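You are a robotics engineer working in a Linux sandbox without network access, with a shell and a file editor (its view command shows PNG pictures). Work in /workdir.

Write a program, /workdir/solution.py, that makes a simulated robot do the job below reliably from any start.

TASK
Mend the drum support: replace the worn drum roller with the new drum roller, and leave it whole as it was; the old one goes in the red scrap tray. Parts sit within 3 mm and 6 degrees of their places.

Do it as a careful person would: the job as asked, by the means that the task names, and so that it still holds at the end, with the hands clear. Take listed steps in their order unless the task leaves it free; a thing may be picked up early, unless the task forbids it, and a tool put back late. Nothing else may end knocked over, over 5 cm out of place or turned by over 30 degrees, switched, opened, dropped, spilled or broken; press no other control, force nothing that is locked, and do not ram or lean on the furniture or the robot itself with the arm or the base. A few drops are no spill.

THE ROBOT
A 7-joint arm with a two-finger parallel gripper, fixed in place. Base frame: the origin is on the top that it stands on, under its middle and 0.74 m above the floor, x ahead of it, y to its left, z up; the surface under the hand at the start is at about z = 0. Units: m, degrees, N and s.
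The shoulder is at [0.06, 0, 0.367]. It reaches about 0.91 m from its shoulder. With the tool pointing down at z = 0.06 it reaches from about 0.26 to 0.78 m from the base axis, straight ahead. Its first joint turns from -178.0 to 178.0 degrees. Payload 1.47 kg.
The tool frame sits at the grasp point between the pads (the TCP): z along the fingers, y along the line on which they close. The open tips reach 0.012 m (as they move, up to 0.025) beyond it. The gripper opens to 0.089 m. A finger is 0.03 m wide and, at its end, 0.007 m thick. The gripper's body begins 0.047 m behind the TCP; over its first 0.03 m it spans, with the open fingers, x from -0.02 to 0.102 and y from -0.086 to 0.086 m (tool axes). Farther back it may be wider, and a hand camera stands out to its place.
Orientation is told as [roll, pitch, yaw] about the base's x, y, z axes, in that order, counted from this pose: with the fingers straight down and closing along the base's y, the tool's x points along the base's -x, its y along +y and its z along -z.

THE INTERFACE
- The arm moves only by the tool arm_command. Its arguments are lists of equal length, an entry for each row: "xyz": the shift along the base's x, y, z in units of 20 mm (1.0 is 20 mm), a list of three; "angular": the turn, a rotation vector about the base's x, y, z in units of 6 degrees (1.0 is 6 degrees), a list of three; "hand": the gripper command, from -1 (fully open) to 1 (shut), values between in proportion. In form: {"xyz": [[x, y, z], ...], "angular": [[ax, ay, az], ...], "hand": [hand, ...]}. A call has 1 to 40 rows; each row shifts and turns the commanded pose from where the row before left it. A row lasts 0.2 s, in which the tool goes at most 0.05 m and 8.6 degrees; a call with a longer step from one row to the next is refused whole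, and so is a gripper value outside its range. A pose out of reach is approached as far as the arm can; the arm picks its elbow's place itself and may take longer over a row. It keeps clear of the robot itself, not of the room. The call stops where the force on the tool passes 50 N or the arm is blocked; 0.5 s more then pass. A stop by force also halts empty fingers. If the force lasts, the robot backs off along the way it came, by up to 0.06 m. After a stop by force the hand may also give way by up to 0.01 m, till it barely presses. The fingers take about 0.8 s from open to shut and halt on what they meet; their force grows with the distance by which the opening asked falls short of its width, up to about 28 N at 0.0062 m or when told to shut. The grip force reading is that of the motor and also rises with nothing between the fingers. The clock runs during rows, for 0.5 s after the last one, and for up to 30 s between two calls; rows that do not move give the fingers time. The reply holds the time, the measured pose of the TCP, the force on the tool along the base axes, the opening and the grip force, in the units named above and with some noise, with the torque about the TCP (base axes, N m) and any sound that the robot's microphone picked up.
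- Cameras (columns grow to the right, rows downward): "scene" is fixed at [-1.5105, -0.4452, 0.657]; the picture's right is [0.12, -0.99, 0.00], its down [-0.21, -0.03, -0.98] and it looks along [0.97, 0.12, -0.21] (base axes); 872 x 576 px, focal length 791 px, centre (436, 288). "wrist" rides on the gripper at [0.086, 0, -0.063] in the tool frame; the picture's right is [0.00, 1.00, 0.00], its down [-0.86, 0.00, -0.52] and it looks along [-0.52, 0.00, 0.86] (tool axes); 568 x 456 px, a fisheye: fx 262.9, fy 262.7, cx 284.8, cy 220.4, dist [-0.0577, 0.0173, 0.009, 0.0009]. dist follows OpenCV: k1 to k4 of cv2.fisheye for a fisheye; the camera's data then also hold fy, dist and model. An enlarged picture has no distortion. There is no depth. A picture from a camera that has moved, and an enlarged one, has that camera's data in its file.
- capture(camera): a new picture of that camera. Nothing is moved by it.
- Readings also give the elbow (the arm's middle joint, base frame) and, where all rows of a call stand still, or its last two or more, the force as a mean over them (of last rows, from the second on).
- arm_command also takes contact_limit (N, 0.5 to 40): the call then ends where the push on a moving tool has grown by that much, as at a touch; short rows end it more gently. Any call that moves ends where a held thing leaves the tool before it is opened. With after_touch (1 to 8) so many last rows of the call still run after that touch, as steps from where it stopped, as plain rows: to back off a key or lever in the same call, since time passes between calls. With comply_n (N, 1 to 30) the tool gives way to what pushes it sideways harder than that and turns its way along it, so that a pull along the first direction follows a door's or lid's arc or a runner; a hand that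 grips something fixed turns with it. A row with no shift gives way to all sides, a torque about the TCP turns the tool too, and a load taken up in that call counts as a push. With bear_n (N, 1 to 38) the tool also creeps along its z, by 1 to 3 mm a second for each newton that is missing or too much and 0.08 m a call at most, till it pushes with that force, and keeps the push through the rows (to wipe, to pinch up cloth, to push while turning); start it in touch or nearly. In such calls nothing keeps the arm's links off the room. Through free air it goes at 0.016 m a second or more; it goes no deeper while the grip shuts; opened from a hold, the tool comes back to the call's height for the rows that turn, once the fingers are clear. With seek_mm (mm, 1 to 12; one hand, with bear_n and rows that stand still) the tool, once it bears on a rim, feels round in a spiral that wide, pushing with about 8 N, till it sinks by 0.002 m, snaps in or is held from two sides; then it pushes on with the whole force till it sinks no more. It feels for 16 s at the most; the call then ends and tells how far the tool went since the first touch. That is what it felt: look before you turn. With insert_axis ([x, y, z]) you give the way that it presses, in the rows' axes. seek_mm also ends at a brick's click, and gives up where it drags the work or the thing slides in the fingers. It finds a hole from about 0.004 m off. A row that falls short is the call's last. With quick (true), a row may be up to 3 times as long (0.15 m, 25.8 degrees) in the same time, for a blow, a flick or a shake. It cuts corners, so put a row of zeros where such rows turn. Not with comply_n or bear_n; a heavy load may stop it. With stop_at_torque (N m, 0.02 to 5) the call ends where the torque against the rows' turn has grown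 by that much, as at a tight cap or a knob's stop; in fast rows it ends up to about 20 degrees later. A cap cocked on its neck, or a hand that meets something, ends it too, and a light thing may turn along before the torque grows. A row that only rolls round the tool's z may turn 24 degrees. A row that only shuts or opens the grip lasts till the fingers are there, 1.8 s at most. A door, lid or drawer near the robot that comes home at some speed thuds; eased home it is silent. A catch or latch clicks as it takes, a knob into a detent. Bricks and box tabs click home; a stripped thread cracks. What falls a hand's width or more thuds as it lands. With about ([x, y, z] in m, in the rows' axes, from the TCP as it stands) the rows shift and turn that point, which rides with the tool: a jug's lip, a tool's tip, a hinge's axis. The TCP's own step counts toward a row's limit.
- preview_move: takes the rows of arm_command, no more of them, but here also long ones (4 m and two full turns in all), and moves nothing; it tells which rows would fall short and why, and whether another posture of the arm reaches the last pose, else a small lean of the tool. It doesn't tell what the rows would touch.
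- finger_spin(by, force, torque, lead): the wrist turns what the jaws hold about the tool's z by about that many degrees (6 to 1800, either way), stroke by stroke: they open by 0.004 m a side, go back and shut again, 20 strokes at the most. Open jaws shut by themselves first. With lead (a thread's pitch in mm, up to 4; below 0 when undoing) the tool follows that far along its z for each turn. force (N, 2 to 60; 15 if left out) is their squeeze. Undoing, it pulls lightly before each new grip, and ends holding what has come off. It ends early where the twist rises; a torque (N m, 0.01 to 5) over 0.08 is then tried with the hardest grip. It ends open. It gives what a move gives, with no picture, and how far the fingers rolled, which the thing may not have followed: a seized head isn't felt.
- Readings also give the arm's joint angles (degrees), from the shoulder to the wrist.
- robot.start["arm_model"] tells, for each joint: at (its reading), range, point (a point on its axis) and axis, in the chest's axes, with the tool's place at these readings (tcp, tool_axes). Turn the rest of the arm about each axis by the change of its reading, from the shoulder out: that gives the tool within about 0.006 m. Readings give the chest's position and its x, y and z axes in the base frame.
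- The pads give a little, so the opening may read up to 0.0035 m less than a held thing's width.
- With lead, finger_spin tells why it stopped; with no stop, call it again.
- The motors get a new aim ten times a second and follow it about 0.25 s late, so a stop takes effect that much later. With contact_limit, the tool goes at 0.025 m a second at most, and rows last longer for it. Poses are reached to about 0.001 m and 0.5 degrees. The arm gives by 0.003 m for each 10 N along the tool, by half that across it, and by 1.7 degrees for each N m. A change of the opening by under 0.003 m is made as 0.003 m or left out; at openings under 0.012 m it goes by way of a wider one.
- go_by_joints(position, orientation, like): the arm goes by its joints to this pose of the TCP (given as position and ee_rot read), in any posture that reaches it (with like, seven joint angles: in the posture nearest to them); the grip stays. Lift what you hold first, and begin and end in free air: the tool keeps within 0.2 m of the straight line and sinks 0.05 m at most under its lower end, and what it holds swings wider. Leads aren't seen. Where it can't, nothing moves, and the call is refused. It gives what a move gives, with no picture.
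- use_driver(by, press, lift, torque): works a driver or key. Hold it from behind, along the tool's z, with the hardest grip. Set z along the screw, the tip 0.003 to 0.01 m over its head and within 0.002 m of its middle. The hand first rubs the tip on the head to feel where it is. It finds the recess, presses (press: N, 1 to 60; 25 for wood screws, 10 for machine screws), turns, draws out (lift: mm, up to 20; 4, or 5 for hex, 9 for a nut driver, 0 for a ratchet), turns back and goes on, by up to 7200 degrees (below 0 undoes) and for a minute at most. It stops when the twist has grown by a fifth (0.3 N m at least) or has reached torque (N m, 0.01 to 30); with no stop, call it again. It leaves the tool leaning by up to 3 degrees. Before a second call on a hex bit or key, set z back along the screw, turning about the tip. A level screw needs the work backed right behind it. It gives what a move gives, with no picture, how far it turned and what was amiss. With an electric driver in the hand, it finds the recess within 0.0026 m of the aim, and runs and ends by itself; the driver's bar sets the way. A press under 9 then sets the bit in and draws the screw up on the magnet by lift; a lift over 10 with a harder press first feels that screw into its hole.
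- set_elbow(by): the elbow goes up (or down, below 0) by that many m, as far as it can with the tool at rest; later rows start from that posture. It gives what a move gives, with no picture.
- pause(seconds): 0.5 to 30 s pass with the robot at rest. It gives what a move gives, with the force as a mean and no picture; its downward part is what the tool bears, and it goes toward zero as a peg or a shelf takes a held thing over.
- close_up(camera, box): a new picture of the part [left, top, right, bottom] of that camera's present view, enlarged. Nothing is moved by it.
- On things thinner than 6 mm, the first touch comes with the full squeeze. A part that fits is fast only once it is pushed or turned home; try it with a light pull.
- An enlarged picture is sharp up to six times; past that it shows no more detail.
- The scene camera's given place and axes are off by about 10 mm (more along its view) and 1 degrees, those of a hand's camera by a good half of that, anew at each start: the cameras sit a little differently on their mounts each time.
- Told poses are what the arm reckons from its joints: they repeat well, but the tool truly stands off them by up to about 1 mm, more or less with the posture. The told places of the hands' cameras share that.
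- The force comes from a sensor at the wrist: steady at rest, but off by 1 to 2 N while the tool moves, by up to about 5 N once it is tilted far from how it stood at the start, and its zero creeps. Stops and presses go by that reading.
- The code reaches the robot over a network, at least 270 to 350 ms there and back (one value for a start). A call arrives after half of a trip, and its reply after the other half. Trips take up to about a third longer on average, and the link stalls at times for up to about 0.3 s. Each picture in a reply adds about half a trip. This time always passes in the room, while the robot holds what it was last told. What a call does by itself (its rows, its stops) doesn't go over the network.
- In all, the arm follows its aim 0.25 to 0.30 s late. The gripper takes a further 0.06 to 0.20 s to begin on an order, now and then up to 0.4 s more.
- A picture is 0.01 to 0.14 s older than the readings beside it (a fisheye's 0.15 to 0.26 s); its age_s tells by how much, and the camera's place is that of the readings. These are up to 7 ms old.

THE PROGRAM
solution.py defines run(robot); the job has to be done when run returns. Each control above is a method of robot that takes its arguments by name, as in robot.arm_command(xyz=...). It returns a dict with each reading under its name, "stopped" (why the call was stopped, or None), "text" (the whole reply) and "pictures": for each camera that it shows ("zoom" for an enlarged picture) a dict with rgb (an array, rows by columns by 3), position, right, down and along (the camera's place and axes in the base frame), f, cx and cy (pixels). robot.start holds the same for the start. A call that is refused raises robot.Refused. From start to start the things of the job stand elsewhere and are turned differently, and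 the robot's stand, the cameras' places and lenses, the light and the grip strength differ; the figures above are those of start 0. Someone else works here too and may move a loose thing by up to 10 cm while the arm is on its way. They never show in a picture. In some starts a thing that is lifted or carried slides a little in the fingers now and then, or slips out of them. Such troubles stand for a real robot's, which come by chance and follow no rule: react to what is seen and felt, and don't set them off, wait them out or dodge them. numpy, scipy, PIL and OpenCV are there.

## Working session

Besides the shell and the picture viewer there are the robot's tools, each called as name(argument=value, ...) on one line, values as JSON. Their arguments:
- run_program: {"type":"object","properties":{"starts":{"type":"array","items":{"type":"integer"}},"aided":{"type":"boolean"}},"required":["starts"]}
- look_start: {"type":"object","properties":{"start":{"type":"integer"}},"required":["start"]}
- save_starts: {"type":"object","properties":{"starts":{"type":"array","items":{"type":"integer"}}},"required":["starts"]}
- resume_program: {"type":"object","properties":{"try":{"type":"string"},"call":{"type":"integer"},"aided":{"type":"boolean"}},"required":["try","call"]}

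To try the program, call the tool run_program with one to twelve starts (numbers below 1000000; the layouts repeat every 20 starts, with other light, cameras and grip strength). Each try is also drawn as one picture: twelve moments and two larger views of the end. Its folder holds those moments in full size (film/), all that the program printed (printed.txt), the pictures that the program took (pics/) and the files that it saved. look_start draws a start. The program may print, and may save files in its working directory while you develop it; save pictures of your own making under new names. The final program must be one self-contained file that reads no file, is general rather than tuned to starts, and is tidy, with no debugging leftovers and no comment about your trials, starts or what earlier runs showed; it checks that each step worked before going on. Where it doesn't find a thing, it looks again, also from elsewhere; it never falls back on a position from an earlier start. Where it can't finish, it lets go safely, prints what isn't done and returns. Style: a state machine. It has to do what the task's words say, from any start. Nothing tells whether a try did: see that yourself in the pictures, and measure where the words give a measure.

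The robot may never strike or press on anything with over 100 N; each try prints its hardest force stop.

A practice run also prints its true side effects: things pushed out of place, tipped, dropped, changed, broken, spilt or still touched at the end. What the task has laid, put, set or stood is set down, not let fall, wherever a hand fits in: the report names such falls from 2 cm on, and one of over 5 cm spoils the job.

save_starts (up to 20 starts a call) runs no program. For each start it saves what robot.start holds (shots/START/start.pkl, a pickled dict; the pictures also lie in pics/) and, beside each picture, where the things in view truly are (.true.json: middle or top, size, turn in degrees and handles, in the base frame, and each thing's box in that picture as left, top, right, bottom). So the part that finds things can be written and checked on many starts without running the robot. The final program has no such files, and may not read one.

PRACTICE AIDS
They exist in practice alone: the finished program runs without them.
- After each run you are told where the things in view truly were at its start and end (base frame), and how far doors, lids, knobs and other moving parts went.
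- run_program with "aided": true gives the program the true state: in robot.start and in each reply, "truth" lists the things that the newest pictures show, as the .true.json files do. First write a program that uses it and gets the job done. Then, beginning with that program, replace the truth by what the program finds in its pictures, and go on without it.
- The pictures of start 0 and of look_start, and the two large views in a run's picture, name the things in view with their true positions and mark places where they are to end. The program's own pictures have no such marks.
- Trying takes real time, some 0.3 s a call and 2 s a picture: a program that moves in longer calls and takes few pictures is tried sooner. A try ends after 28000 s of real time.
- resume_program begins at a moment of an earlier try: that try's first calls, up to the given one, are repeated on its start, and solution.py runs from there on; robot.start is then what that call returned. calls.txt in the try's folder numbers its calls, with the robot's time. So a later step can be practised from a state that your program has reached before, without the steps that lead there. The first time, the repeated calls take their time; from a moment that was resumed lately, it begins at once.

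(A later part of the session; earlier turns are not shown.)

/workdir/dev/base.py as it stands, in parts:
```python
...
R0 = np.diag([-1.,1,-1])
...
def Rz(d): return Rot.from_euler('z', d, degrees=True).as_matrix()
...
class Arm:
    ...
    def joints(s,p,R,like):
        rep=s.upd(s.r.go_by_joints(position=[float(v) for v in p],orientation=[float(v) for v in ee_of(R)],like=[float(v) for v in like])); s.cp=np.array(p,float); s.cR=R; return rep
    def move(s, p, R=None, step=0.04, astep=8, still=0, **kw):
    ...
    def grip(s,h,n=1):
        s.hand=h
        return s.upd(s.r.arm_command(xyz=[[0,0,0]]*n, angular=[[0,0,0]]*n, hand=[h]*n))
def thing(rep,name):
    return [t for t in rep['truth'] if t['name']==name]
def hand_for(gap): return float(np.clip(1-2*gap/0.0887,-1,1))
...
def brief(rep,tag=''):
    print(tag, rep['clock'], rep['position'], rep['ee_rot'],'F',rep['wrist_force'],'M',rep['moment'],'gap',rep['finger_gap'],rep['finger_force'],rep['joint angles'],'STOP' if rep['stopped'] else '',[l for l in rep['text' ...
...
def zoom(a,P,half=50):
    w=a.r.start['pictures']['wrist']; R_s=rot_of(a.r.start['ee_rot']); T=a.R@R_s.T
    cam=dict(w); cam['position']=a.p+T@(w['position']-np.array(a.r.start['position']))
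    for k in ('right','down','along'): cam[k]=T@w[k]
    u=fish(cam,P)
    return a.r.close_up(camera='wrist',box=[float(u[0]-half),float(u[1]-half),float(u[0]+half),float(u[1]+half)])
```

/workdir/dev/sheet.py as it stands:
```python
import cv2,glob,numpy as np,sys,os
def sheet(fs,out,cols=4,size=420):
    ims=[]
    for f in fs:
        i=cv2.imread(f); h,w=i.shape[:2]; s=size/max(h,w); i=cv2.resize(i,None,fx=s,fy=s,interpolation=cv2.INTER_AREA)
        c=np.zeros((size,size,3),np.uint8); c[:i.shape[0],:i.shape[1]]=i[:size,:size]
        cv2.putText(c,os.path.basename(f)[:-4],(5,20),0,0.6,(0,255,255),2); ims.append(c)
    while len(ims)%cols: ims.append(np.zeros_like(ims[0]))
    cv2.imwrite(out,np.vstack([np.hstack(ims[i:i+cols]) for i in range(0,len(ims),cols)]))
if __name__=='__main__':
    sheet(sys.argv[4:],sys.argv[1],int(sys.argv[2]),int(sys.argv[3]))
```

```bash
cd /workdir/runs/006_start0; cut -c1-330 printed.txt | sed 's/the force on the tool changed.*got//'; python3 /workdir/dev/sheet.py /tmp/a.png 5 380 pics/*zoom.png; ls pics | wc -l
```

```text
every row is in reach
 136.3 [0.2004, 0.3295, 0.2204] [-0.1, 0.3, -135.1] F [0.1, 0.5, 0.3] M [-0.06, 0.01, 0.0] gap 0.08 0.1 [40.0, -13.4, 27.3, 148.8, 8.9, 43.1, 15.2]  []
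new hover 139.2 [0.01, 0.2434, 0.1601] [-0.3, 0.1, -85.2] F [0.1, 0.1, 0.2] M [-0.01, 0.01, 0.0] gap 0.08 0.0 [74.9, -28.2, 34.1, 171.6, 27.7, 35.4, -12.2]  []
new down 142.2 [0.0104, 0.2436, 0.0309] [-0.2, 0.3, -85.3] F [-0.3, 0.2, 0.4] M [-0.02, -0.04, 0.0] gap 0.08 0.1 [107.4, 21.9, -21.0, 162.6, -66.7, -8.7, 59.6]  []
new grip 144.1 [0.0102, 0.2433, 0.0311] [-0.2, 0.2, -85.3] F [0.0, 0.3, 0.6] M [-0.03, 0.02, -0.01] gap 0.0568 27.8 [107.4, 21.9, -20.9, 162.7, -66.6, -8.6, 59.5]  ['mean force: [-0.28, 0.23, 0.68]']
new up 146.9 [0.0104, 0.2433, 0.1399] [-0.3, 0.0, -85.2] F [-0.6, -0.1, -0.2] M [0.03, -0.09, -0.01] gap 0.0568 28.1 [74.3, -21.8, 35.2, 172.4, 27.4, 28.4, -11.8]  []
new over 151.0 [0.2818, 0.2146, 0.1394] [0.1, -0.1, -165.2] F [-0.3, 0.4, -0.5] M [-0.06, -0.04, 0.0] gap 0.0568 27.7 [25.6, -7.0, 19.7, 161.7, 5.5, 25.1, 25.3]  []
new near 153.0 [0.2826, 0.2147, 0.1081] [0.1, 0.0, -165.0] F [-0.3, 0.4, -0.2] M [-0.04, -0.05, -0.01] gap 0.0568 27.9 [23.8, 1.1, 19.9, 161.7, -1.5, 17.3, 30.0]  []
new touch 159.2 [0.2829, 0.215, 0.0428] [0.1, 0.0, -165.0] F [0.1, 0.1, -0.3] M [0.0, 0.01, 0.0] gap 0.0568 28.2 [35.0, 18.6, 3.6, 158.5, -22.0, 3.2, 45.5] STOP ["stopped in row 23: "]
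  left -0.0003497135663015835
new open 161.0 [0.2818, 0.2147, 0.043] [0.1, 0.0, -165.0] F [0.1, -0.1, 0.2] M [0.01, 0.02, -0.01] gap 0.0803 0.0 [35.3, 18.6, 3.4, 158.7, -22.1, 3.0, 45.6]  ['mean force: [0.01, -0.08, 0.16]']
new away 162.4 [0.2817, 0.2143, 0.1597] [0.0, 0.1, -165.0] F [-0.1, 0.0, 0.4] M [0.0, -0.01, 0.0] gap 0.0803 0.0 [21.7, -12.3, 24.3, 161.3, 9.9, 30.2, 22.0]  []
spacer hover 165.2 [0.4887, 0.1571, 0.1599] [0.1, 0.0, -165.0] F [-0.4, 0.2, 0.1] M [-0.02, -0.06, -0.01] gap 0.0452 0.2 [7.9, 13.6, 12.1, 131.1, -5.0, 35.7, 8.8]  []
spacer down 167.8 [0.4887, 0.1576, 0.0268] [0.1, 0.0, -165.0] F [0.2, 0.1, 0.3] M [-0.01, 0.02, -0.01] gap 0.0452 0.0 [12.5, 34.6, 6.2, 128.8, -12.2, 17.1, 14.3]  []
spacer grip 170.0 [0.4896, 0.1576, 0.0267] [0.1, 0.0, -165.0] F [0.1, 0.0, 0.3] M [0.0, 0.01, 0.0] gap 0.0241 28.0 [12.4, 34.6, 6.2, 128.7, -12.2, 17.2, 14.2]  ['mean force: [0.07, 0.03, 0.32]']
spacer up 172.0 [0.4896, 0.1571, 0.1409] [0.1, 0.0, -165.1] F [0.0, 0.2, 0.0] M [-0.02, -0.01, -0.01] gap 0.0241 28.0 [8.3, 16.4, 11.6, 131.3, -6.1, 32.9, 9.6]  []
spacer over 174.0 [0.282, 0.2138, 0.1403] [0.1, 0.1, -165.0] F [0.0, 0.0, -0.4] M [0.01, -0.01, -0.01] gap 0.0241 28.5 [21.6, -7.6, 24.0, 161.8, 6.9, 25.3, 24.1]  []
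spacer near 175.3 [0.282, 0.2145, 0.107] [0.1, 0.0, -165.1] F [-0.1, 0.3, -0.1] M [-0.04, -0.02, -0.01] gap 0.0241 27.7 [19.3, 1.4, 24.2, 161.8, -2.1, 17.0, 30.6]  []
spacer touch 178.9 [0.2821, 0.2148, 0.0789] [0.0, 0.0, -165.0] F [-0.1, 0.2, 0.7] M [-0.01, -0.03, 0.0] gap 0.0241 27.9 [22.1, 9.3, 18.0, 160.8, -15.8, 10.8, 40.5] STOP ["stopped in row 12: "]
  left 0.012028281988267747
spacer open 180.8 [0.282, 0.2146, 0.0788] [0.1, 0.0, -165.0] F [-0.2, 0.3, 0.4] M [-0.05, -0.03, 0.0] gap 0.0447 0.1 [22.1, 9.3, 18.0, 160.8, -15.8, 10.8, 40.5]  ['mean force: [-0.13, 0.22, 0.43]']
spacer away 182.4 [0.2816, 0.2146, 0.1597] [0.0, 0.0, -165.0] F [0.1, 0.1, 0.3] M [-0.01, 0.01, -0.01] gap 0.0447 0.0 [20.1, -12.4, 26.1, 161.2, 10.6, 30.4, 21.5]  []
bar hover 184.0 [0.3232, 0.3499, 0.1586] [0.2, -0.1, -165.0] F [-0.2, 0.1, 0.0] M [-0.01, -0.02, 0.0] gap 0.0499 0.1 [22.5, 12.4, 30.2, 134.8, -11.0, 35.1, 46.2]  []
bar down 186.7 [0.323, 0.3507, 0.0262] [0.1, 0.0, -165.1] F [0.1, 0.1, 0.4] M [0.0, 0.01, 0.0] gap 0.0499 0.0 [34.3, 34.3, 14.8, 131.6, -29.3, 17.2, 59.9]  []
bar grip 188.1 [0.3227, 0.3499, 0.0262] [0.1, 0.0, -165.0] F [-0.1, -0.2, 1.8] M [-0.04, 0.07, 0.01] gap 0.0281 28.0 [34.4, 34.2, 14.7, 131.7, -29.4, 17.0, 60.0]  ['mean force: [0.01, 0.26, 0.43]']
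bar up 190.1 [0.3227, 0.3499, 0.1402] [0.1, 0.0, -165.0] F [0.2, -0.1, -1.1] M [0.02, 0.02, 0.0] gap 0.0281 27.9 [24.0, 15.2, 28.3, 135.3, -13.7, 32.0, 48.1]  []
bar over 191.7 [0.3534, 0.2332, 0.1402] [0.1, 0.0, -165.1] F [-0.3, 0.3, -1.3] M [-0.04, -0.02, 0.0] gap 0.0281 28.0 [11.7, 4.4, 26.1, 148.7, -4.4, 27.4, 26.7]  []
bar near 192.9 [0.3549, 0.2345, 0.1057] [0.1, 0.1, -165.0] F [0.2, 0.1, -1.0] M [-0.02, 0.03, 0.0] gap 0.0281 27.6 [13.6, 11.8, 22.8, 148.1, -12.8, 21.4, 33.0]  []
bar touch 196.7 [0.3548, 0.2334, 0.0781] [0.1, 0.1, -165.0] F [-0.1, -0.2, 0.3] M [0.06, -0.11, 0.01] gap 0.0281 27.6 [16.9, 17.5, 18.1, 147.4, -19.2, 16.8, 37.7] STOP ["stopped in row 11: "]
  left -0.00012163597811883087
bar open 199.0 [0.3547, 0.2334, 0.078] [0.1, 0.1, -165.0] F [0.3, 0.0, -0.1] M [0.0, 0.04, 0.0] gap 0.0505 0.1 [16.9, 17.4, 18.1, 147.4, -19.2, 16.7, 37.7]  ['mean force: [0.15, 0.05, 0.04]']
bar away 200.5 [0.3544, 0.2344, 0.1599] [0.1, 0.1, -165.0] F [-0.4, 0.1, 0.1] M [0.0, -0.06, 0.0] gap 0.0505 0.1 [11.0, 0.8, 27.5, 148.1, -0.9, 31.1, 24.3]  []
cap hover 201.9 [0.3545, 0.1192, 0.1596] [-0.1, 0.1, -165.1] F [-0.2, 0.1, 0.1] M [-0.03, -0.02, 0.0] gap 0.0505 0.0 [5.3, -9.9, 17.9, 159.6, 6.3, 29.9, 2.5]  []
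cap down 204.6 [0.3541, 0.119, 0.0283] [0.1, 0.0, -165.1] F [0.0, -0.2, 0.0] M [0.03, 0.0, 0.0] gap 0.0505 0.0 [15.8, 22.9, 0.9, 156.1, -22.9, 1.0, 24.6]  []
cap grip 206.2 [0.3539, 0.1191, 0.0286] [0.1, 0.1, -165.0] F [-0.1, 0.2, 0.2] M [-0.04, -0.02, 0.0] gap 0.0255 27.9 [16.0, 22.9, 0.8, 156.2, -22.9, 1.0, 24.6]  ['mean force: [-0.09, 0.12, 0.27]']
cap up 208.3 [0.3538, 0.1205, 0.1399] [0.1, 0.1, -165.1] F [-0.3, 0.4, -0.4] M [-0.04, -0.04, 0.0] gap 0.0255 27.9 [1.2, -5.7, 22.2, 160.1, 4.8, 25.2, 4.0]  []
capA over 209.7 [0.2816, 0.2139, 0.1399] [-0.1, 0.1, -165.1] F [-0.2, 0.0, 0.0] M [-0.01, -0.04, 0.0] gap 0.0255 27.8 [12.4, -8.2, 34.0, 161.8, 10.9, 25.3, 21.3]  []
capA near 210.9 [0.2824, 0.2142, 0.1085] [-0.2, 0.1, -165.1] F [0.2, 0.5, 0.2] M [-0.08, 0.02, 0.01] gap 0.0255 28.4 [8.8, 1.0, 34.6, 161.9, -1.4, 17.2, 29.9]  []
capA touch 213.8 [0.282, 0.2145, 0.0924] [-0.2, 0.1, -165.1] F [-0.3, 0.2, 1.2] M [0.0, 0.0, 0.0] gap 0.0255 27.8 [9.9, 6.0, 30.9, 161.4, -12.6, 13.6, 38.0] STOP ["stopped in row 8: "]
  left 0.0005941544417446404
press 216.2 [0.282, 0.2149, 0.0923] [-0.1, 0.1, -165.1] F [-2.5, -1.6, 8.6] M [-0.01, 0.03, 0.0] gap 0.0255 28.3 [10.0, 6.1, 30.7, 161.3, -13.0, 13.7, 38.3]  ['mean force: [-2.47, -1.52, 8.55]']
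press 218.0 [0.282, 0.2148, 0.0911] [-0.1, 0.1, -165.0] F [-5.3, -2.2, 17.6] M [-0.07, 0.09, -0.02] gap 0.0255 27.7 [10.3, 6.4, 30.3, 161.3, -14.0, 13.4, 39.1]  ['mean force: [-6.01, -2.72, 20.08]', 'heard: snap']
press 219.8 [0.2821, 0.2149, 0.0906] [-0.1, 0.2, -165.0] F [-6.6, -3.7, 25.0] M [-0.1, 0.11, 0.0] gap 0.0255 27.1 [10.4, 6.6, 30.1, 161.3, -14.5, 13.3, 39.4]  ['mean force: [-6.61, -3.69, 24.89]']
press 221.8 [0.2827, 0.2151, 0.0887] [-0.1, 0.2, -165.0] F [-6.0, -3.6, 25.0] M [-0.07, 0.16, -0.01] gap 0.0255 28.0 [10.9, 7.2, 29.2, 161.1, -15.9, 12.9, 40.4]  ['mean force: [-6.02, -3.71, 24.99]']
press 223.6 [0.2827, 0.215, 0.0871] [-0.1, 0.2, -165.1] F [-4.9, -5.0, 26.9] M [-0.08, 0.15, 0.0] gap 0.0255 28.3 [11.4, 7.7, 28.4, 161.0, -17.2, 12.5, 41.4]  ['mean force: [-5.0, -5.03, 26.88]']
press 225.4 [0.2828, 0.2151, 0.087] [0.0, 0.2, -165.1] F [-8.1, -7.4, 38.7] M [-0.15, 0.21, -0.02] gap 0.0255 27.7 [11.4, 7.8, 28.3, 160.9, -17.5, 12.6, 41.7]  ['mean force: [-7.96, -7.44, 38.8]']
relax 226.5 [0.2827, 0.2148, 0.0891] [-0.3, 0.2, -165.1] F [1.1, 1.9, 0.9] M [0.01, -0.04, 0.0] gap 0.0255 28.1 [10.4, 7.0, 29.7, 161.3, -15.0, 12.8, 39.7]  ['heard: pop']
capA open 227.9 [0.282, 0.2142, 0.0897] [-0.2, 0.2, -165.1] F [0.1, 0.1, -0.2] M [-0.02, 0.01, 0.0] gap 0.0499 0.1 [10.2, 6.7, 30.0, 161.5, -14.6, 12.9, 39.4]  ['mean force: [0.48, 0.55, 0.12]']
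capA away 229.2 [0.2815, 0.2145, 0.161] [-0.1, 0.1, -165.1] F [0.0, 0.0, 0.3] M [0.0, 0.01, 0.0] gap 0.0499 0.1 [10.8, -13.9, 36.3, 161.0, 16.1, 31.2, 17.5]  []
cap hover 231.0 [0.4223, 0.1371, 0.1608] [-0.1, 0.0, -165.2] F [0.0, -0.3, 0.2] M [0.03, 0.0, 0.0] gap 0.0499 0.0 [-4.2, 2.7, 24.7, 145.7, -1.9, 31.9, 7.2]  []
cap down 233.6 [0.4217, 0.1374, 0.0299] [-0.1, 0.0, -165.1] F [0.1, -0.2, 0.0] M [0.03, 0.01, 0.0] gap 0.0499 0.1 [7.1, 28.2, 9.2, 142.8, -24.2, 10.3, 24.2]  []
cap grip 235.6 [0.422, 0.1373, 0.0295] [-0.1, 0.0, -165.1] F [-0.3, -0.1, 0.0] M [0.01, -0.05, 0.0] gap 0.0255 28.4 [7.2, 28.3, 9.0, 142.7, -24.3, 10.2, 24.2]  ['mean force: [-0.1, -0.27, 0.11]']
cap up 237.6 [0.4219, 0.1379, 0.1406] [-0.1, 0.0, -165.1] F [-0.4, 0.1, 0.4] M [-0.02, -0.07, 0.0] gap 0.0255 27.8 [-4.3, 6.4, 24.5, 146.1, -5.5, 28.2, 9.9]  []
capB over 239.0 [0.4276, 0.2526, 0.1405] [0.0, 0.0, -165.2] F [0.5, -0.6, 0.3] M [0.08, 0.06, 0.0] gap 0.0255 28.3 [7.8, 16.2, 26.0, 133.5, -13.0, 32.6, 29.2]  []
capB near 240.2 [0.4273, 0.2527, 0.109] [-0.1, 0.0, -165.1] F [-0.1, -0.1, 0.1] M [0.01, -0.02, 0.0] gap 0.0255 27.9 [9.9, 21.1, 23.2, 133.5, -17.4, 28.1, 32.2]  []
capB touch 243.1 [0.4272, 0.2535, 0.093] [-0.1, 0.0, -165.1] F [-0.4, -0.3, 0.4] M [0.03, -0.04, 0.0] gap 0.0255 28.1 [9.5, 24.0, 23.1, 133.0, -21.1, 26.2, 35.0] STOP ["stopped in row 8: "]
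  left 0.0011941544417446437
press 245.3 [0.4272, 0.2533, 0.0929] [-0.2, 0.1, -165.1] F [-1.9, 0.5, 4.7] M [0.03, 0.0, 0.0] gap 0.0255 28.2 [9.4, 24.0, 23.2, 133.1, -21.1, 26.1, 34.9]  ['mean force: [-2.03, 0.64, 4.68]']
press 247.2 [0.4272, 0.2535, 0.0928] [-0.1, 0.1, -165.0] F [-4.5, -1.2, 12.2] M [-0.02, 0.08, 0.0] gap 0.0255 28.0 [9.5, 24.1, 23.1, 133.1, -21.1, 26.1, 35.0]  ['mean force: [-4.79, -1.23, 12.13]']
press 249.0 [0.4272, 0.2535, 0.0927] [-0.1, 0.1, -165.0] F [-6.8, -2.6, 17.3] M [-0.04, 0.05, 0.0] gap 0.0255 27.7 [9.6, 24.1, 23.1, 133.0, -21.2, 26.1, 35.0]  ['mean force: [-6.64, -2.54, 17.11]']
press 250.8 [0.4268, 0.2534, 0.0918] [-0.1, 0.1, -165.0] F [-8.4, -3.6, 20.6] M [-0.04, 0.09, -0.01] gap 0.0255 28.2 [9.7, 24.2, 22.9, 133.1, -21.4, 25.9, 35.1]  ['mean force: [-8.63, -3.55, 20.56]', 'heard: snap']
press 252.6 [0.4271, 0.2534, 0.0905] [-0.1, 0.2, -165.0] F [-8.9, -3.9, 24.3] M [-0.07, 0.08, 0.0] gap 0.0255 28.1 [9.9, 24.4, 22.7, 133.0, -21.6, 25.7, 35.3]  ['mean force: [-8.71, -3.83, 24.18]']
press 254.4 [0.4279, 0.2538, 0.0886] [-0.1, 0.3, -165.0] F [-7.6, -3.6, 24.9] M [-0.08, 0.11, -0.01] gap 0.0255 28.3 [10.1, 24.8, 22.4, 132.9, -21.9, 25.3, 35.6]  ['mean force: [-7.53, -3.55, 24.59]']
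relax 255.5 [0.4278, 0.2537, 0.0886] [-0.2, 0.2, -165.1] F [3.4, 4.4, -6.2] M [0.06, -0.1, 0.01] gap 0.0255 27.9 [9.9, 24.7, 22.5, 133.0, -21.7, 25.2, 35.3]  []
capB open 257.3 [0.4278, 0.2537, 0.0885] [-0.2, 0.2, -165.0] F [0.1, 0.2, 0.2] M [-0.02, 0.01, 0.0] gap 0.0499 0.1 [10.0, 24.8, 22.5, 133.0, -21.6, 25.3, 35.3]  ['mean force: [0.13, 0.37, 0.18]']
capB away 258.7 [0.4267, 0.2531, 0.1608] [-0.2, 0.3, -165.1] F [-0.4, 0.1, 0.0] M [-0.01, -0.05, 0.0] gap 0.0499 0.0 [4.7, 13.0, 29.5, 133.7, -10.9, 35.1, 27.6]  []
 260.1 [0.3636, 0.1995, 0.1509] [-0.2, 0.2, -165.4] F [-0.3, 0.1, -0.1] M [-0.01, -0.05, 0.0] gap 0.0 21.5 [1.6, 0.1, 31.6, 151.1, 0.2, 28.5, 18.5]  []
 261.4 [0.3638, 0.1998, 0.0783] [-0.2, 0.1, -165.4] F [-0.4, 0.2, 0.7] M [-0.03, -0.05, 0.0] gap 0.0 21.1 [6.8, 16.5, 22.1, 149.8, -22.2, 15.9, 35.0]  []
push 263.9 [0.3609, 0.2107, 0.0785] [-0.2, 0.1, -165.4] F [0.0, -0.2, 0.2] M [0.03, 0.0, 0.0] gap 0.0 21.5 [8.5, 16.9, 22.2, 149.1, -22.4, 16.3, 36.8]  ['mean force: [-0.05, -0.15, 0.16]']
push 265.3 [0.3608, 0.2117, 0.0786] [-0.2, 0.1, -165.4] F [-0.3, -0.3, 0.1] M [0.04, -0.05, 0.0] gap 0.0 21.3 [8.7, 16.9, 22.2, 149.0, -22.4, 16.3, 36.9]  ['mean force: [-0.2, -0.23, 0.12]']
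push 266.7 [0.3596, 0.2125, 0.0786] [-0.2, 0.1, -165.4] F [-0.1, 0.1, -0.1] M [-0.01, -0.02, 0.0] gap 0.0 21.4 [8.8, 16.9, 22.2, 149.1, -22.4, 16.3, 37.2]  ['mean force: [-0.1, 0.05, -0.09]']
push 268.2 [0.3594, 0.2136, 0.0785] [-0.2, 0.1, -165.4] F [-0.3, -0.2, 0.1] M [-0.03, -0.04, 0.0] gap 0.0 21.5 [9.0, 16.9, 22.2, 149.0, -22.4, 16.3, 37.3]  ['mean force: [-0.08, -0.21, 0.19]']
push 269.6 [0.3594, 0.2146, 0.0789] [-0.2, 0.1, -165.4] F [0.1, -0.1, 0.9] M [-0.04, -0.01, 0.0] gap 0.0 21.9 [9.1, 16.9, 22.2, 148.9, -22.4, 16.4, 37.4]  ['mean force: [0.05, -0.33, 0.83]']
push 271.1 [0.3594, 0.2146, 0.0789] [-0.1, 0.1, -165.5] F [0.5, -2.2, 0.9] M [-0.07, -0.03, -0.01] gap 0.0 21.0 [9.2, 16.9, 22.1, 148.8, -22.5, 16.5, 37.6]  ['mean force: [0.6, -2.28, 0.72]']
push 272.5 [0.3594, 0.2146, 0.0789] [0.0, 0.0, -165.6] F [0.6, -4.4, 1.2] M [-0.05, -0.06, 0.01] gap 0.0 21.3 [9.3, 16.9, 22.1, 148.8, -22.5, 16.7, 37.7]  ['mean force: [0.87, -4.13, 1.18]']
 273.7 [0.369, 0.176, 0.0786] [-0.2, 0.1, -165.2] F [0.1, -0.3, -0.4] M [0.03, 0.01, 0.0] gap 0.0 21.2 [3.4, 15.3, 21.8, 151.5, -21.5, 15.1, 30.5]  []
 275.5 [0.369, 0.1767, 0.2005] [-0.1, 0.1, -165.2] F [0.1, -0.2, -0.2] M [0.02, 0.02, 0.0] gap 0.0 21.1 [-1.8, -11.1, 32.2, 150.4, 9.5, 39.3, 7.8]  []
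32
```

View /tmp/a.png

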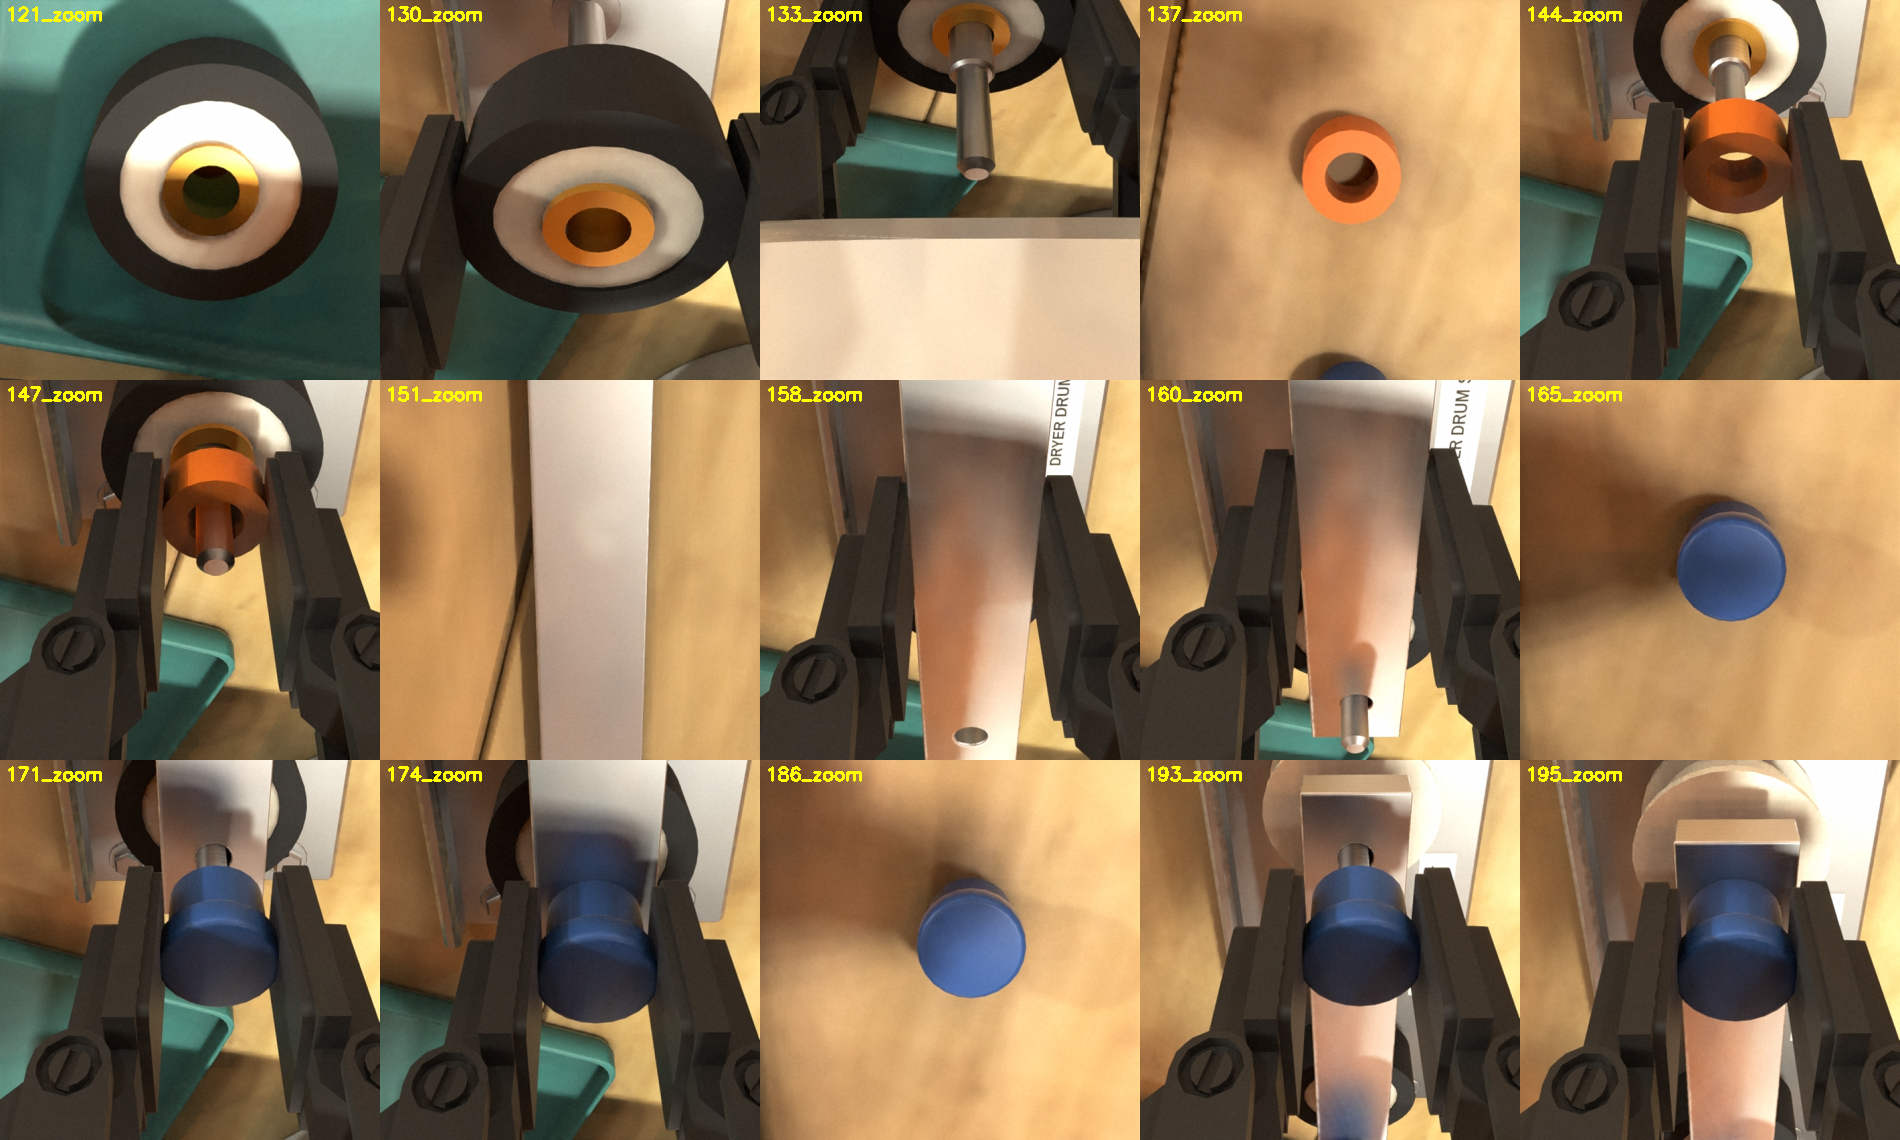

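```bash
cd /workdir; cat > dev/geo.py <<'EOF'
import numpy as np, cv2, json, pickle
def load(path):
    d=json.load(open(path[:-4]+'.json')); d={k:(np.array(v) if isinstance(v,list) else v) for k,v in d.items()}
    d['rgb']=cv2.imread(path)[:,:,::-1].copy(); return d
def project(c,P):
    v=(np.asarray(P,float)-c['position'])@np.array([c['right'],c['down'],c['along']]).T
    if 'dist' in c:
        r=np.hypot(v[...,0],v[...,1])+1e-12; th=np.arctan2(r,v[...,2]); k=c['dist']
        td=th*(1+k[0]*th**2+k[1]*th**4+k[2]*th**6+k[3]*th**8)
        return np.stack([c['cx']+c['f']*td*v[...,0]/r, c['cy']+c['fy']*td*v[...,1]/r],-1)
    return np.stack([c['cx']+c['f']*v[...,0]/v[...,2], c['cy']+c['f']*v[...,1]/v[...,2]],-1)
def ortho(c,z,x0,x1,y0,y1,res):
    X,Y=np.meshgrid(np.arange(x0,x1,res),np.arange(y1,y0,-res))
    u=project(c,np.stack([X,Y,np.full_like(X,z)],-1)).astype(np.float32)
    return cv2.remap(c['rgb'],u[...,0],u[...,1],cv2.INTER_LINEAR)
EOF
python3 - <<'EOF'
import sys; sys.path.insert(0,'/workdir/dev')
from geo import *
ims=[]
for s,z in ((4,0.1),(1,0.1),(11,0.1),(0,0.1),(9,0.0),(7,0)):
    c=pickle.load(open(f'/workdir/shots/{s}/start.pkl','rb'))['pictures']['wrist']
    o=ortho(c,z,-0.3,0.9,-0.6,0.6,0.002)[:,:,::-1].copy()
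    for k in range(0,600,50):
        cv2.line(o,(k,0),(k,600),(0,255,0) if k==150 else (255,255,255),1); cv2.line(o,(0,k),(600,k),(0,255,0) if k==300 else (255,255,255),1)
    ims.append(o)
cv2.imwrite('/tmp/a.png',np.vstack([np.hstack(ims[:3]),np.hstack(ims[3:])]))
ims=[cv2.resize(cv2.imread(f'/workdir/shots/{s}/pics/000_scene.png'),None,fx=0.7,fy=0.7) for s in (1,2,3,4,8,10,11,12,15)]
ims=[cv2.resize(i,(610,403)) for i in ims]
cv2.imwrite('/tmp/b.png',np.vstack([np.hstack(ims[i:i+3]) for i in (0,3,6)]))
EOF
```

```text
(no output)
```

View /tmp/a.png

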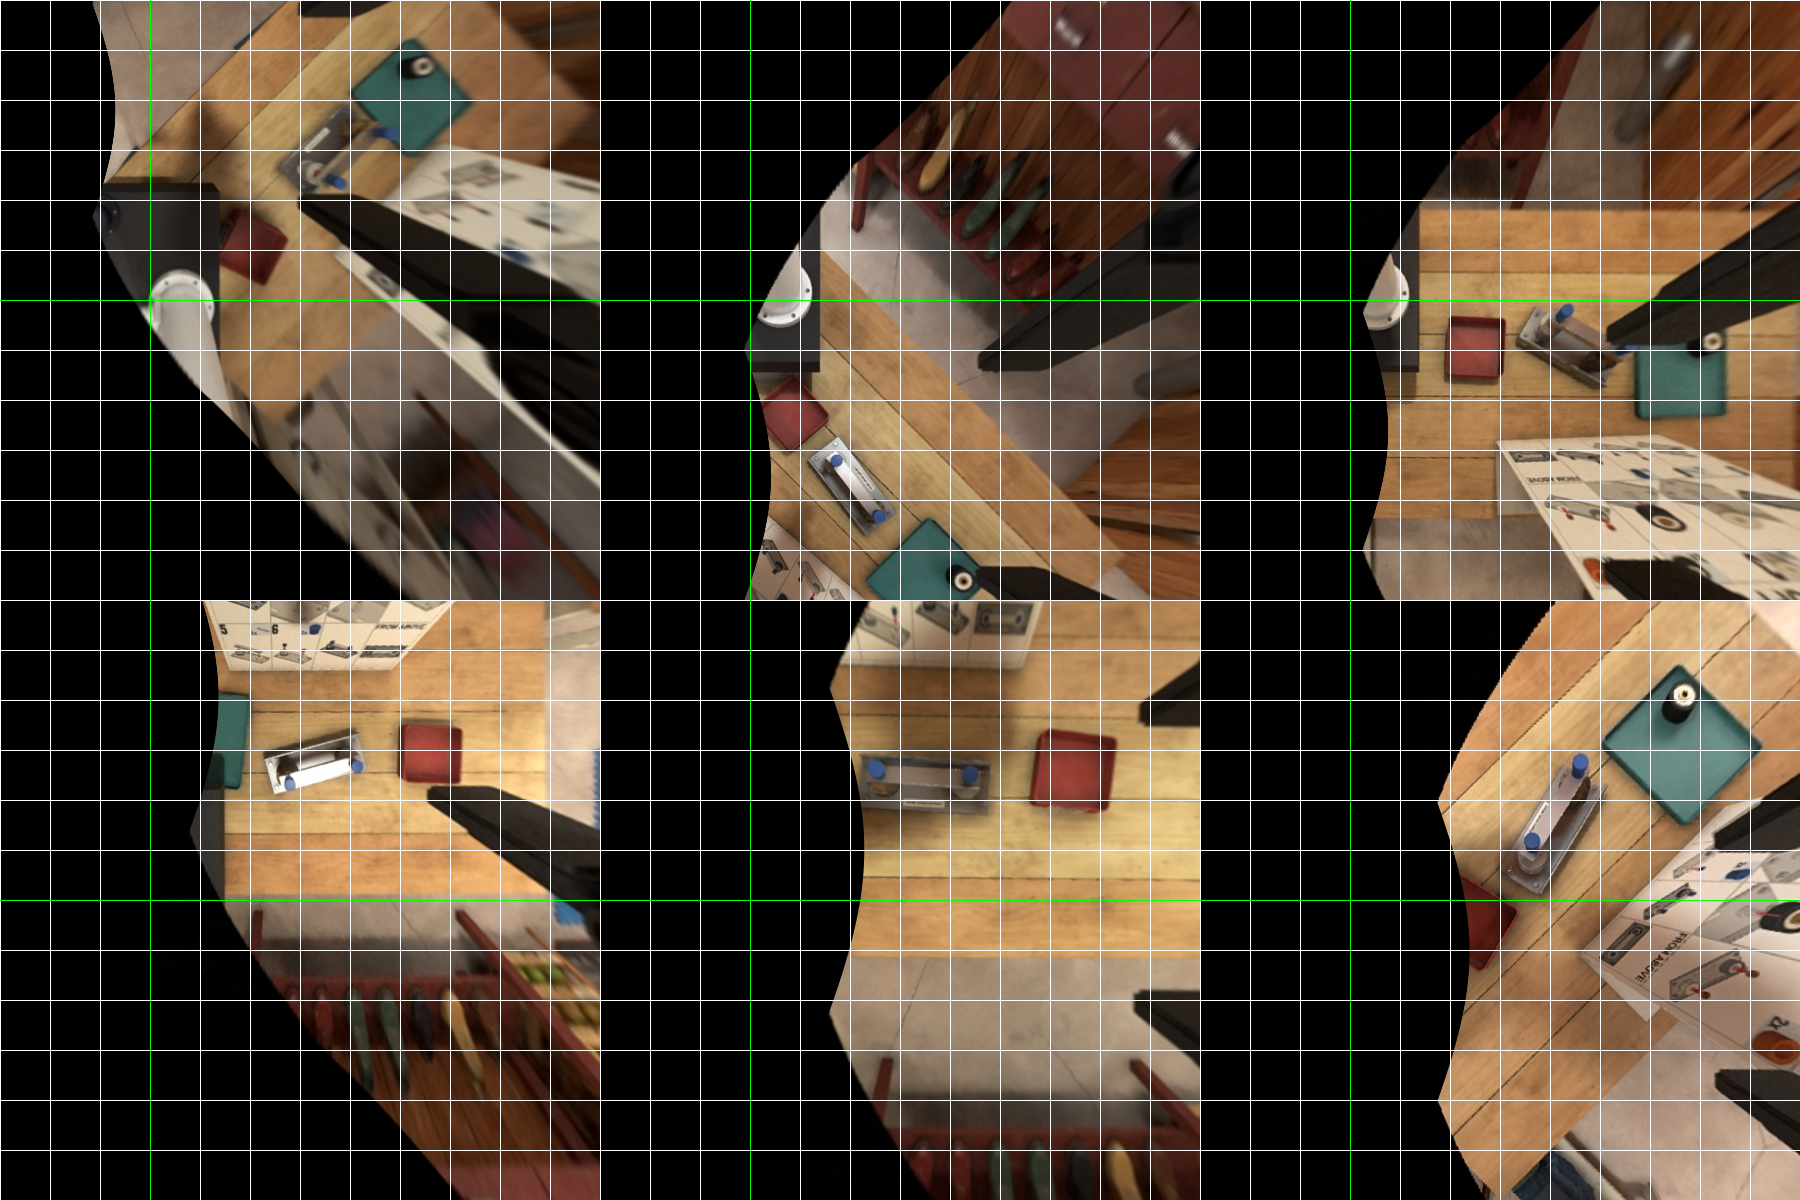

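View /tmp/b.png

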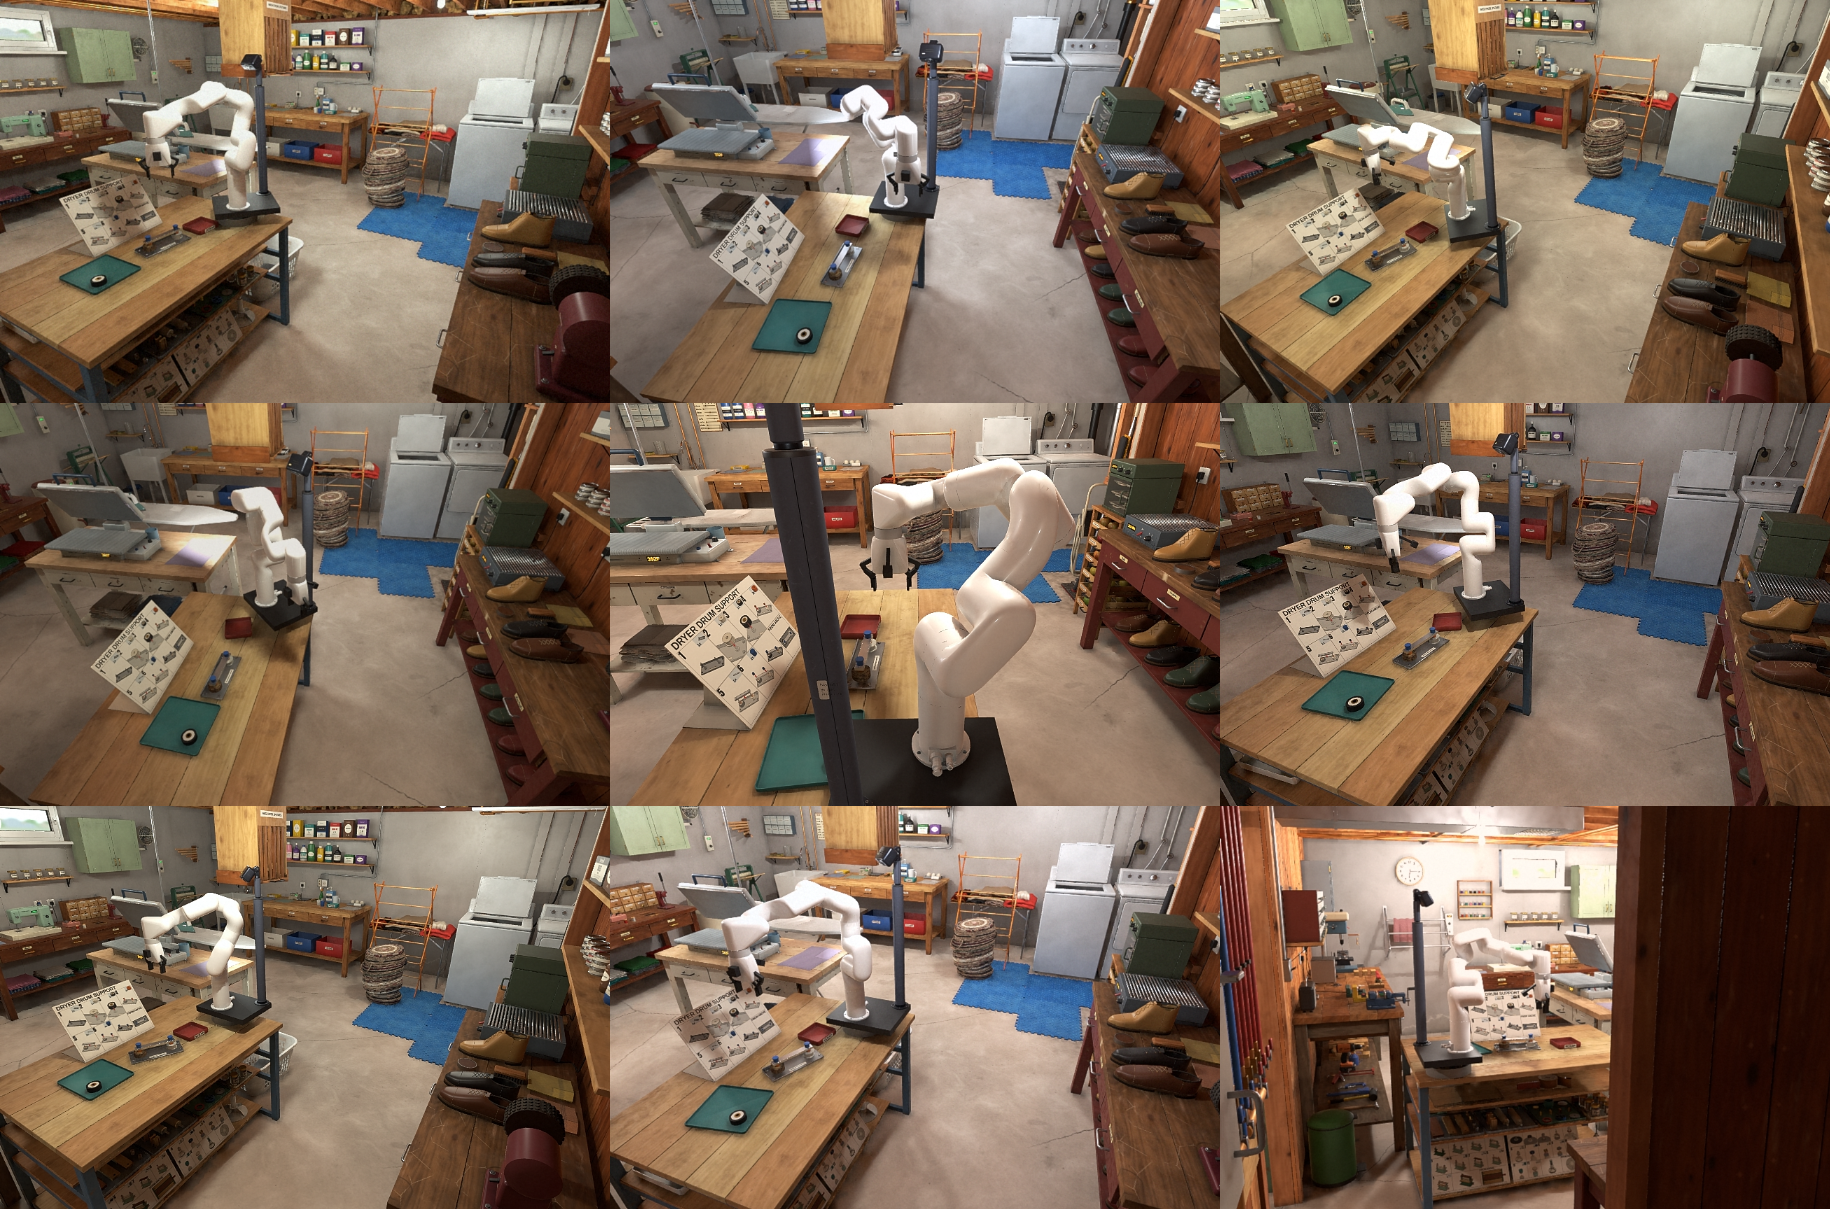

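```bash
cd /workdir; cat > dev/rec.py <<'EOF'
class Recorder:
    """Development only: keeps every call and reply."""
    def __init__(s, robot):
        s._r=robot; s.start=robot.start; s.Refused=robot.Refused; s.log=[('start',{},s._pack(robot.start))]; s.tag=None
    def _pack(s,rep):
        d={k:v for k,v in rep.items() if k!='pictures'}; d['pictures']={}
        for k,p in rep.get('pictures',{}).items():
            q={a:b for a,b in p.items() if a!='rgb'}; q['png']=cv2.imencode('.png',p['rgb'])[1]; d['pictures'][k]=q
        return d
    def __getattr__(s,name):
        f=getattr(s._r,name)
        def call(**kw):
            rep=f(**kw); d=s._pack(rep); d['tag']=s.tag; s.log.append((name,kw,d)); return rep
        return call
    def save(s):
        import pickle
        pickle.dump(s.log,open('log.pkl','wb'))
EOF
cat dev/base.py dev/rec.py > solution.py; cat >> solution.py <<'EOF'
def wrap(d): return (d+180)%360-180
def run(robot):
    robot=Recorder(robot)
    try: survey(robot)
    finally: robot.save()
def survey(robot):
    a=Arm(robot); s=robot.start
    A=np.array(thing(s,'worn drum roller')[0]['centre'][:2]); B=np.array(thing(s,'idler pulley')[0]['centre'][:2])
    ex=(B-A)/np.linalg.norm(B-A); ey=np.array([-ex[1],ex[0]]); M=(A+B)/2
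    yaw=np.degrees(np.arctan2(ex[1],ex[0]))
    az=np.degrees(np.arctan2(M[1],M[0]-0.06))
    if abs(wrap(az-yaw-180))>90: yaw+=180
    R=Rz(yaw)@R0
    a.move([*a.cp[:2],max(a.cp[2],0.36)]); a.move([*M,0.36])
    brief(a.joints([*M,0.33],R,[az,0,0,110,0,70,wrap(az-yaw-180)]),'gbj')
    robot.tag='over'; robot.capture(camera='wrist')
    for dy,z in ((0,0.27),(70,0.20),(-70,0.20),(0,0.17)):
        brief(a.move([*M,z],Rz(yaw+dy)@R0,still=2),'view')
        robot.tag='cal'; zoom(a,[*M,0.08],min(150,135*0.17/(z-0.01)))
    for P in (A,B):
        a.hand=hand_for(0.05); z=0.0918
        a.move([*P,0.135],R,still=2); robot.tag='hover'; zoom(a,[*P,0.075])
        a.move([*P,z],R,step=0.015,still=2); robot.tag='down'; zoom(a,[*P,0.075],60)
        g=a.grip(1); F=[]
        for i in range(16):
            r=a.move(a.cp+[0,0,0.0012],still=2); F.append((r['wrist_force'][2],round((a.p[2]-z)*1000,1)))
            if 'pop' in r['text']: break
        print('PULL grip',g['finger_force'],F,'pop' in r['text'])
        a.move([*P,z+0.03],R,step=0.01,still=2); robot.tag='held'; zoom(a,[*P,0.075+0.03],70)
        a.move([*P,z-0.002],R,step=0.003,contact_limit=4); F=[]
        for i in range(10):
            r=a.move(a.cp-[0,0,0.0015],still=2); F.append((r['wrist_force'][2],round((a.p[2]-z)*1000,1)))
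            if 'snap' in r['text']: break
        print('PUSH',F,'snap' in r['text'])
        a.grip(hand_for(0.05)); a.move([*P,0.14],R)
    a.move([*M,0.3],R)
    robot.tag='end'; r=robot.capture(camera='wrist'); print(thing(r,'support bracket'))
EOF
```

```text
(no output)
```

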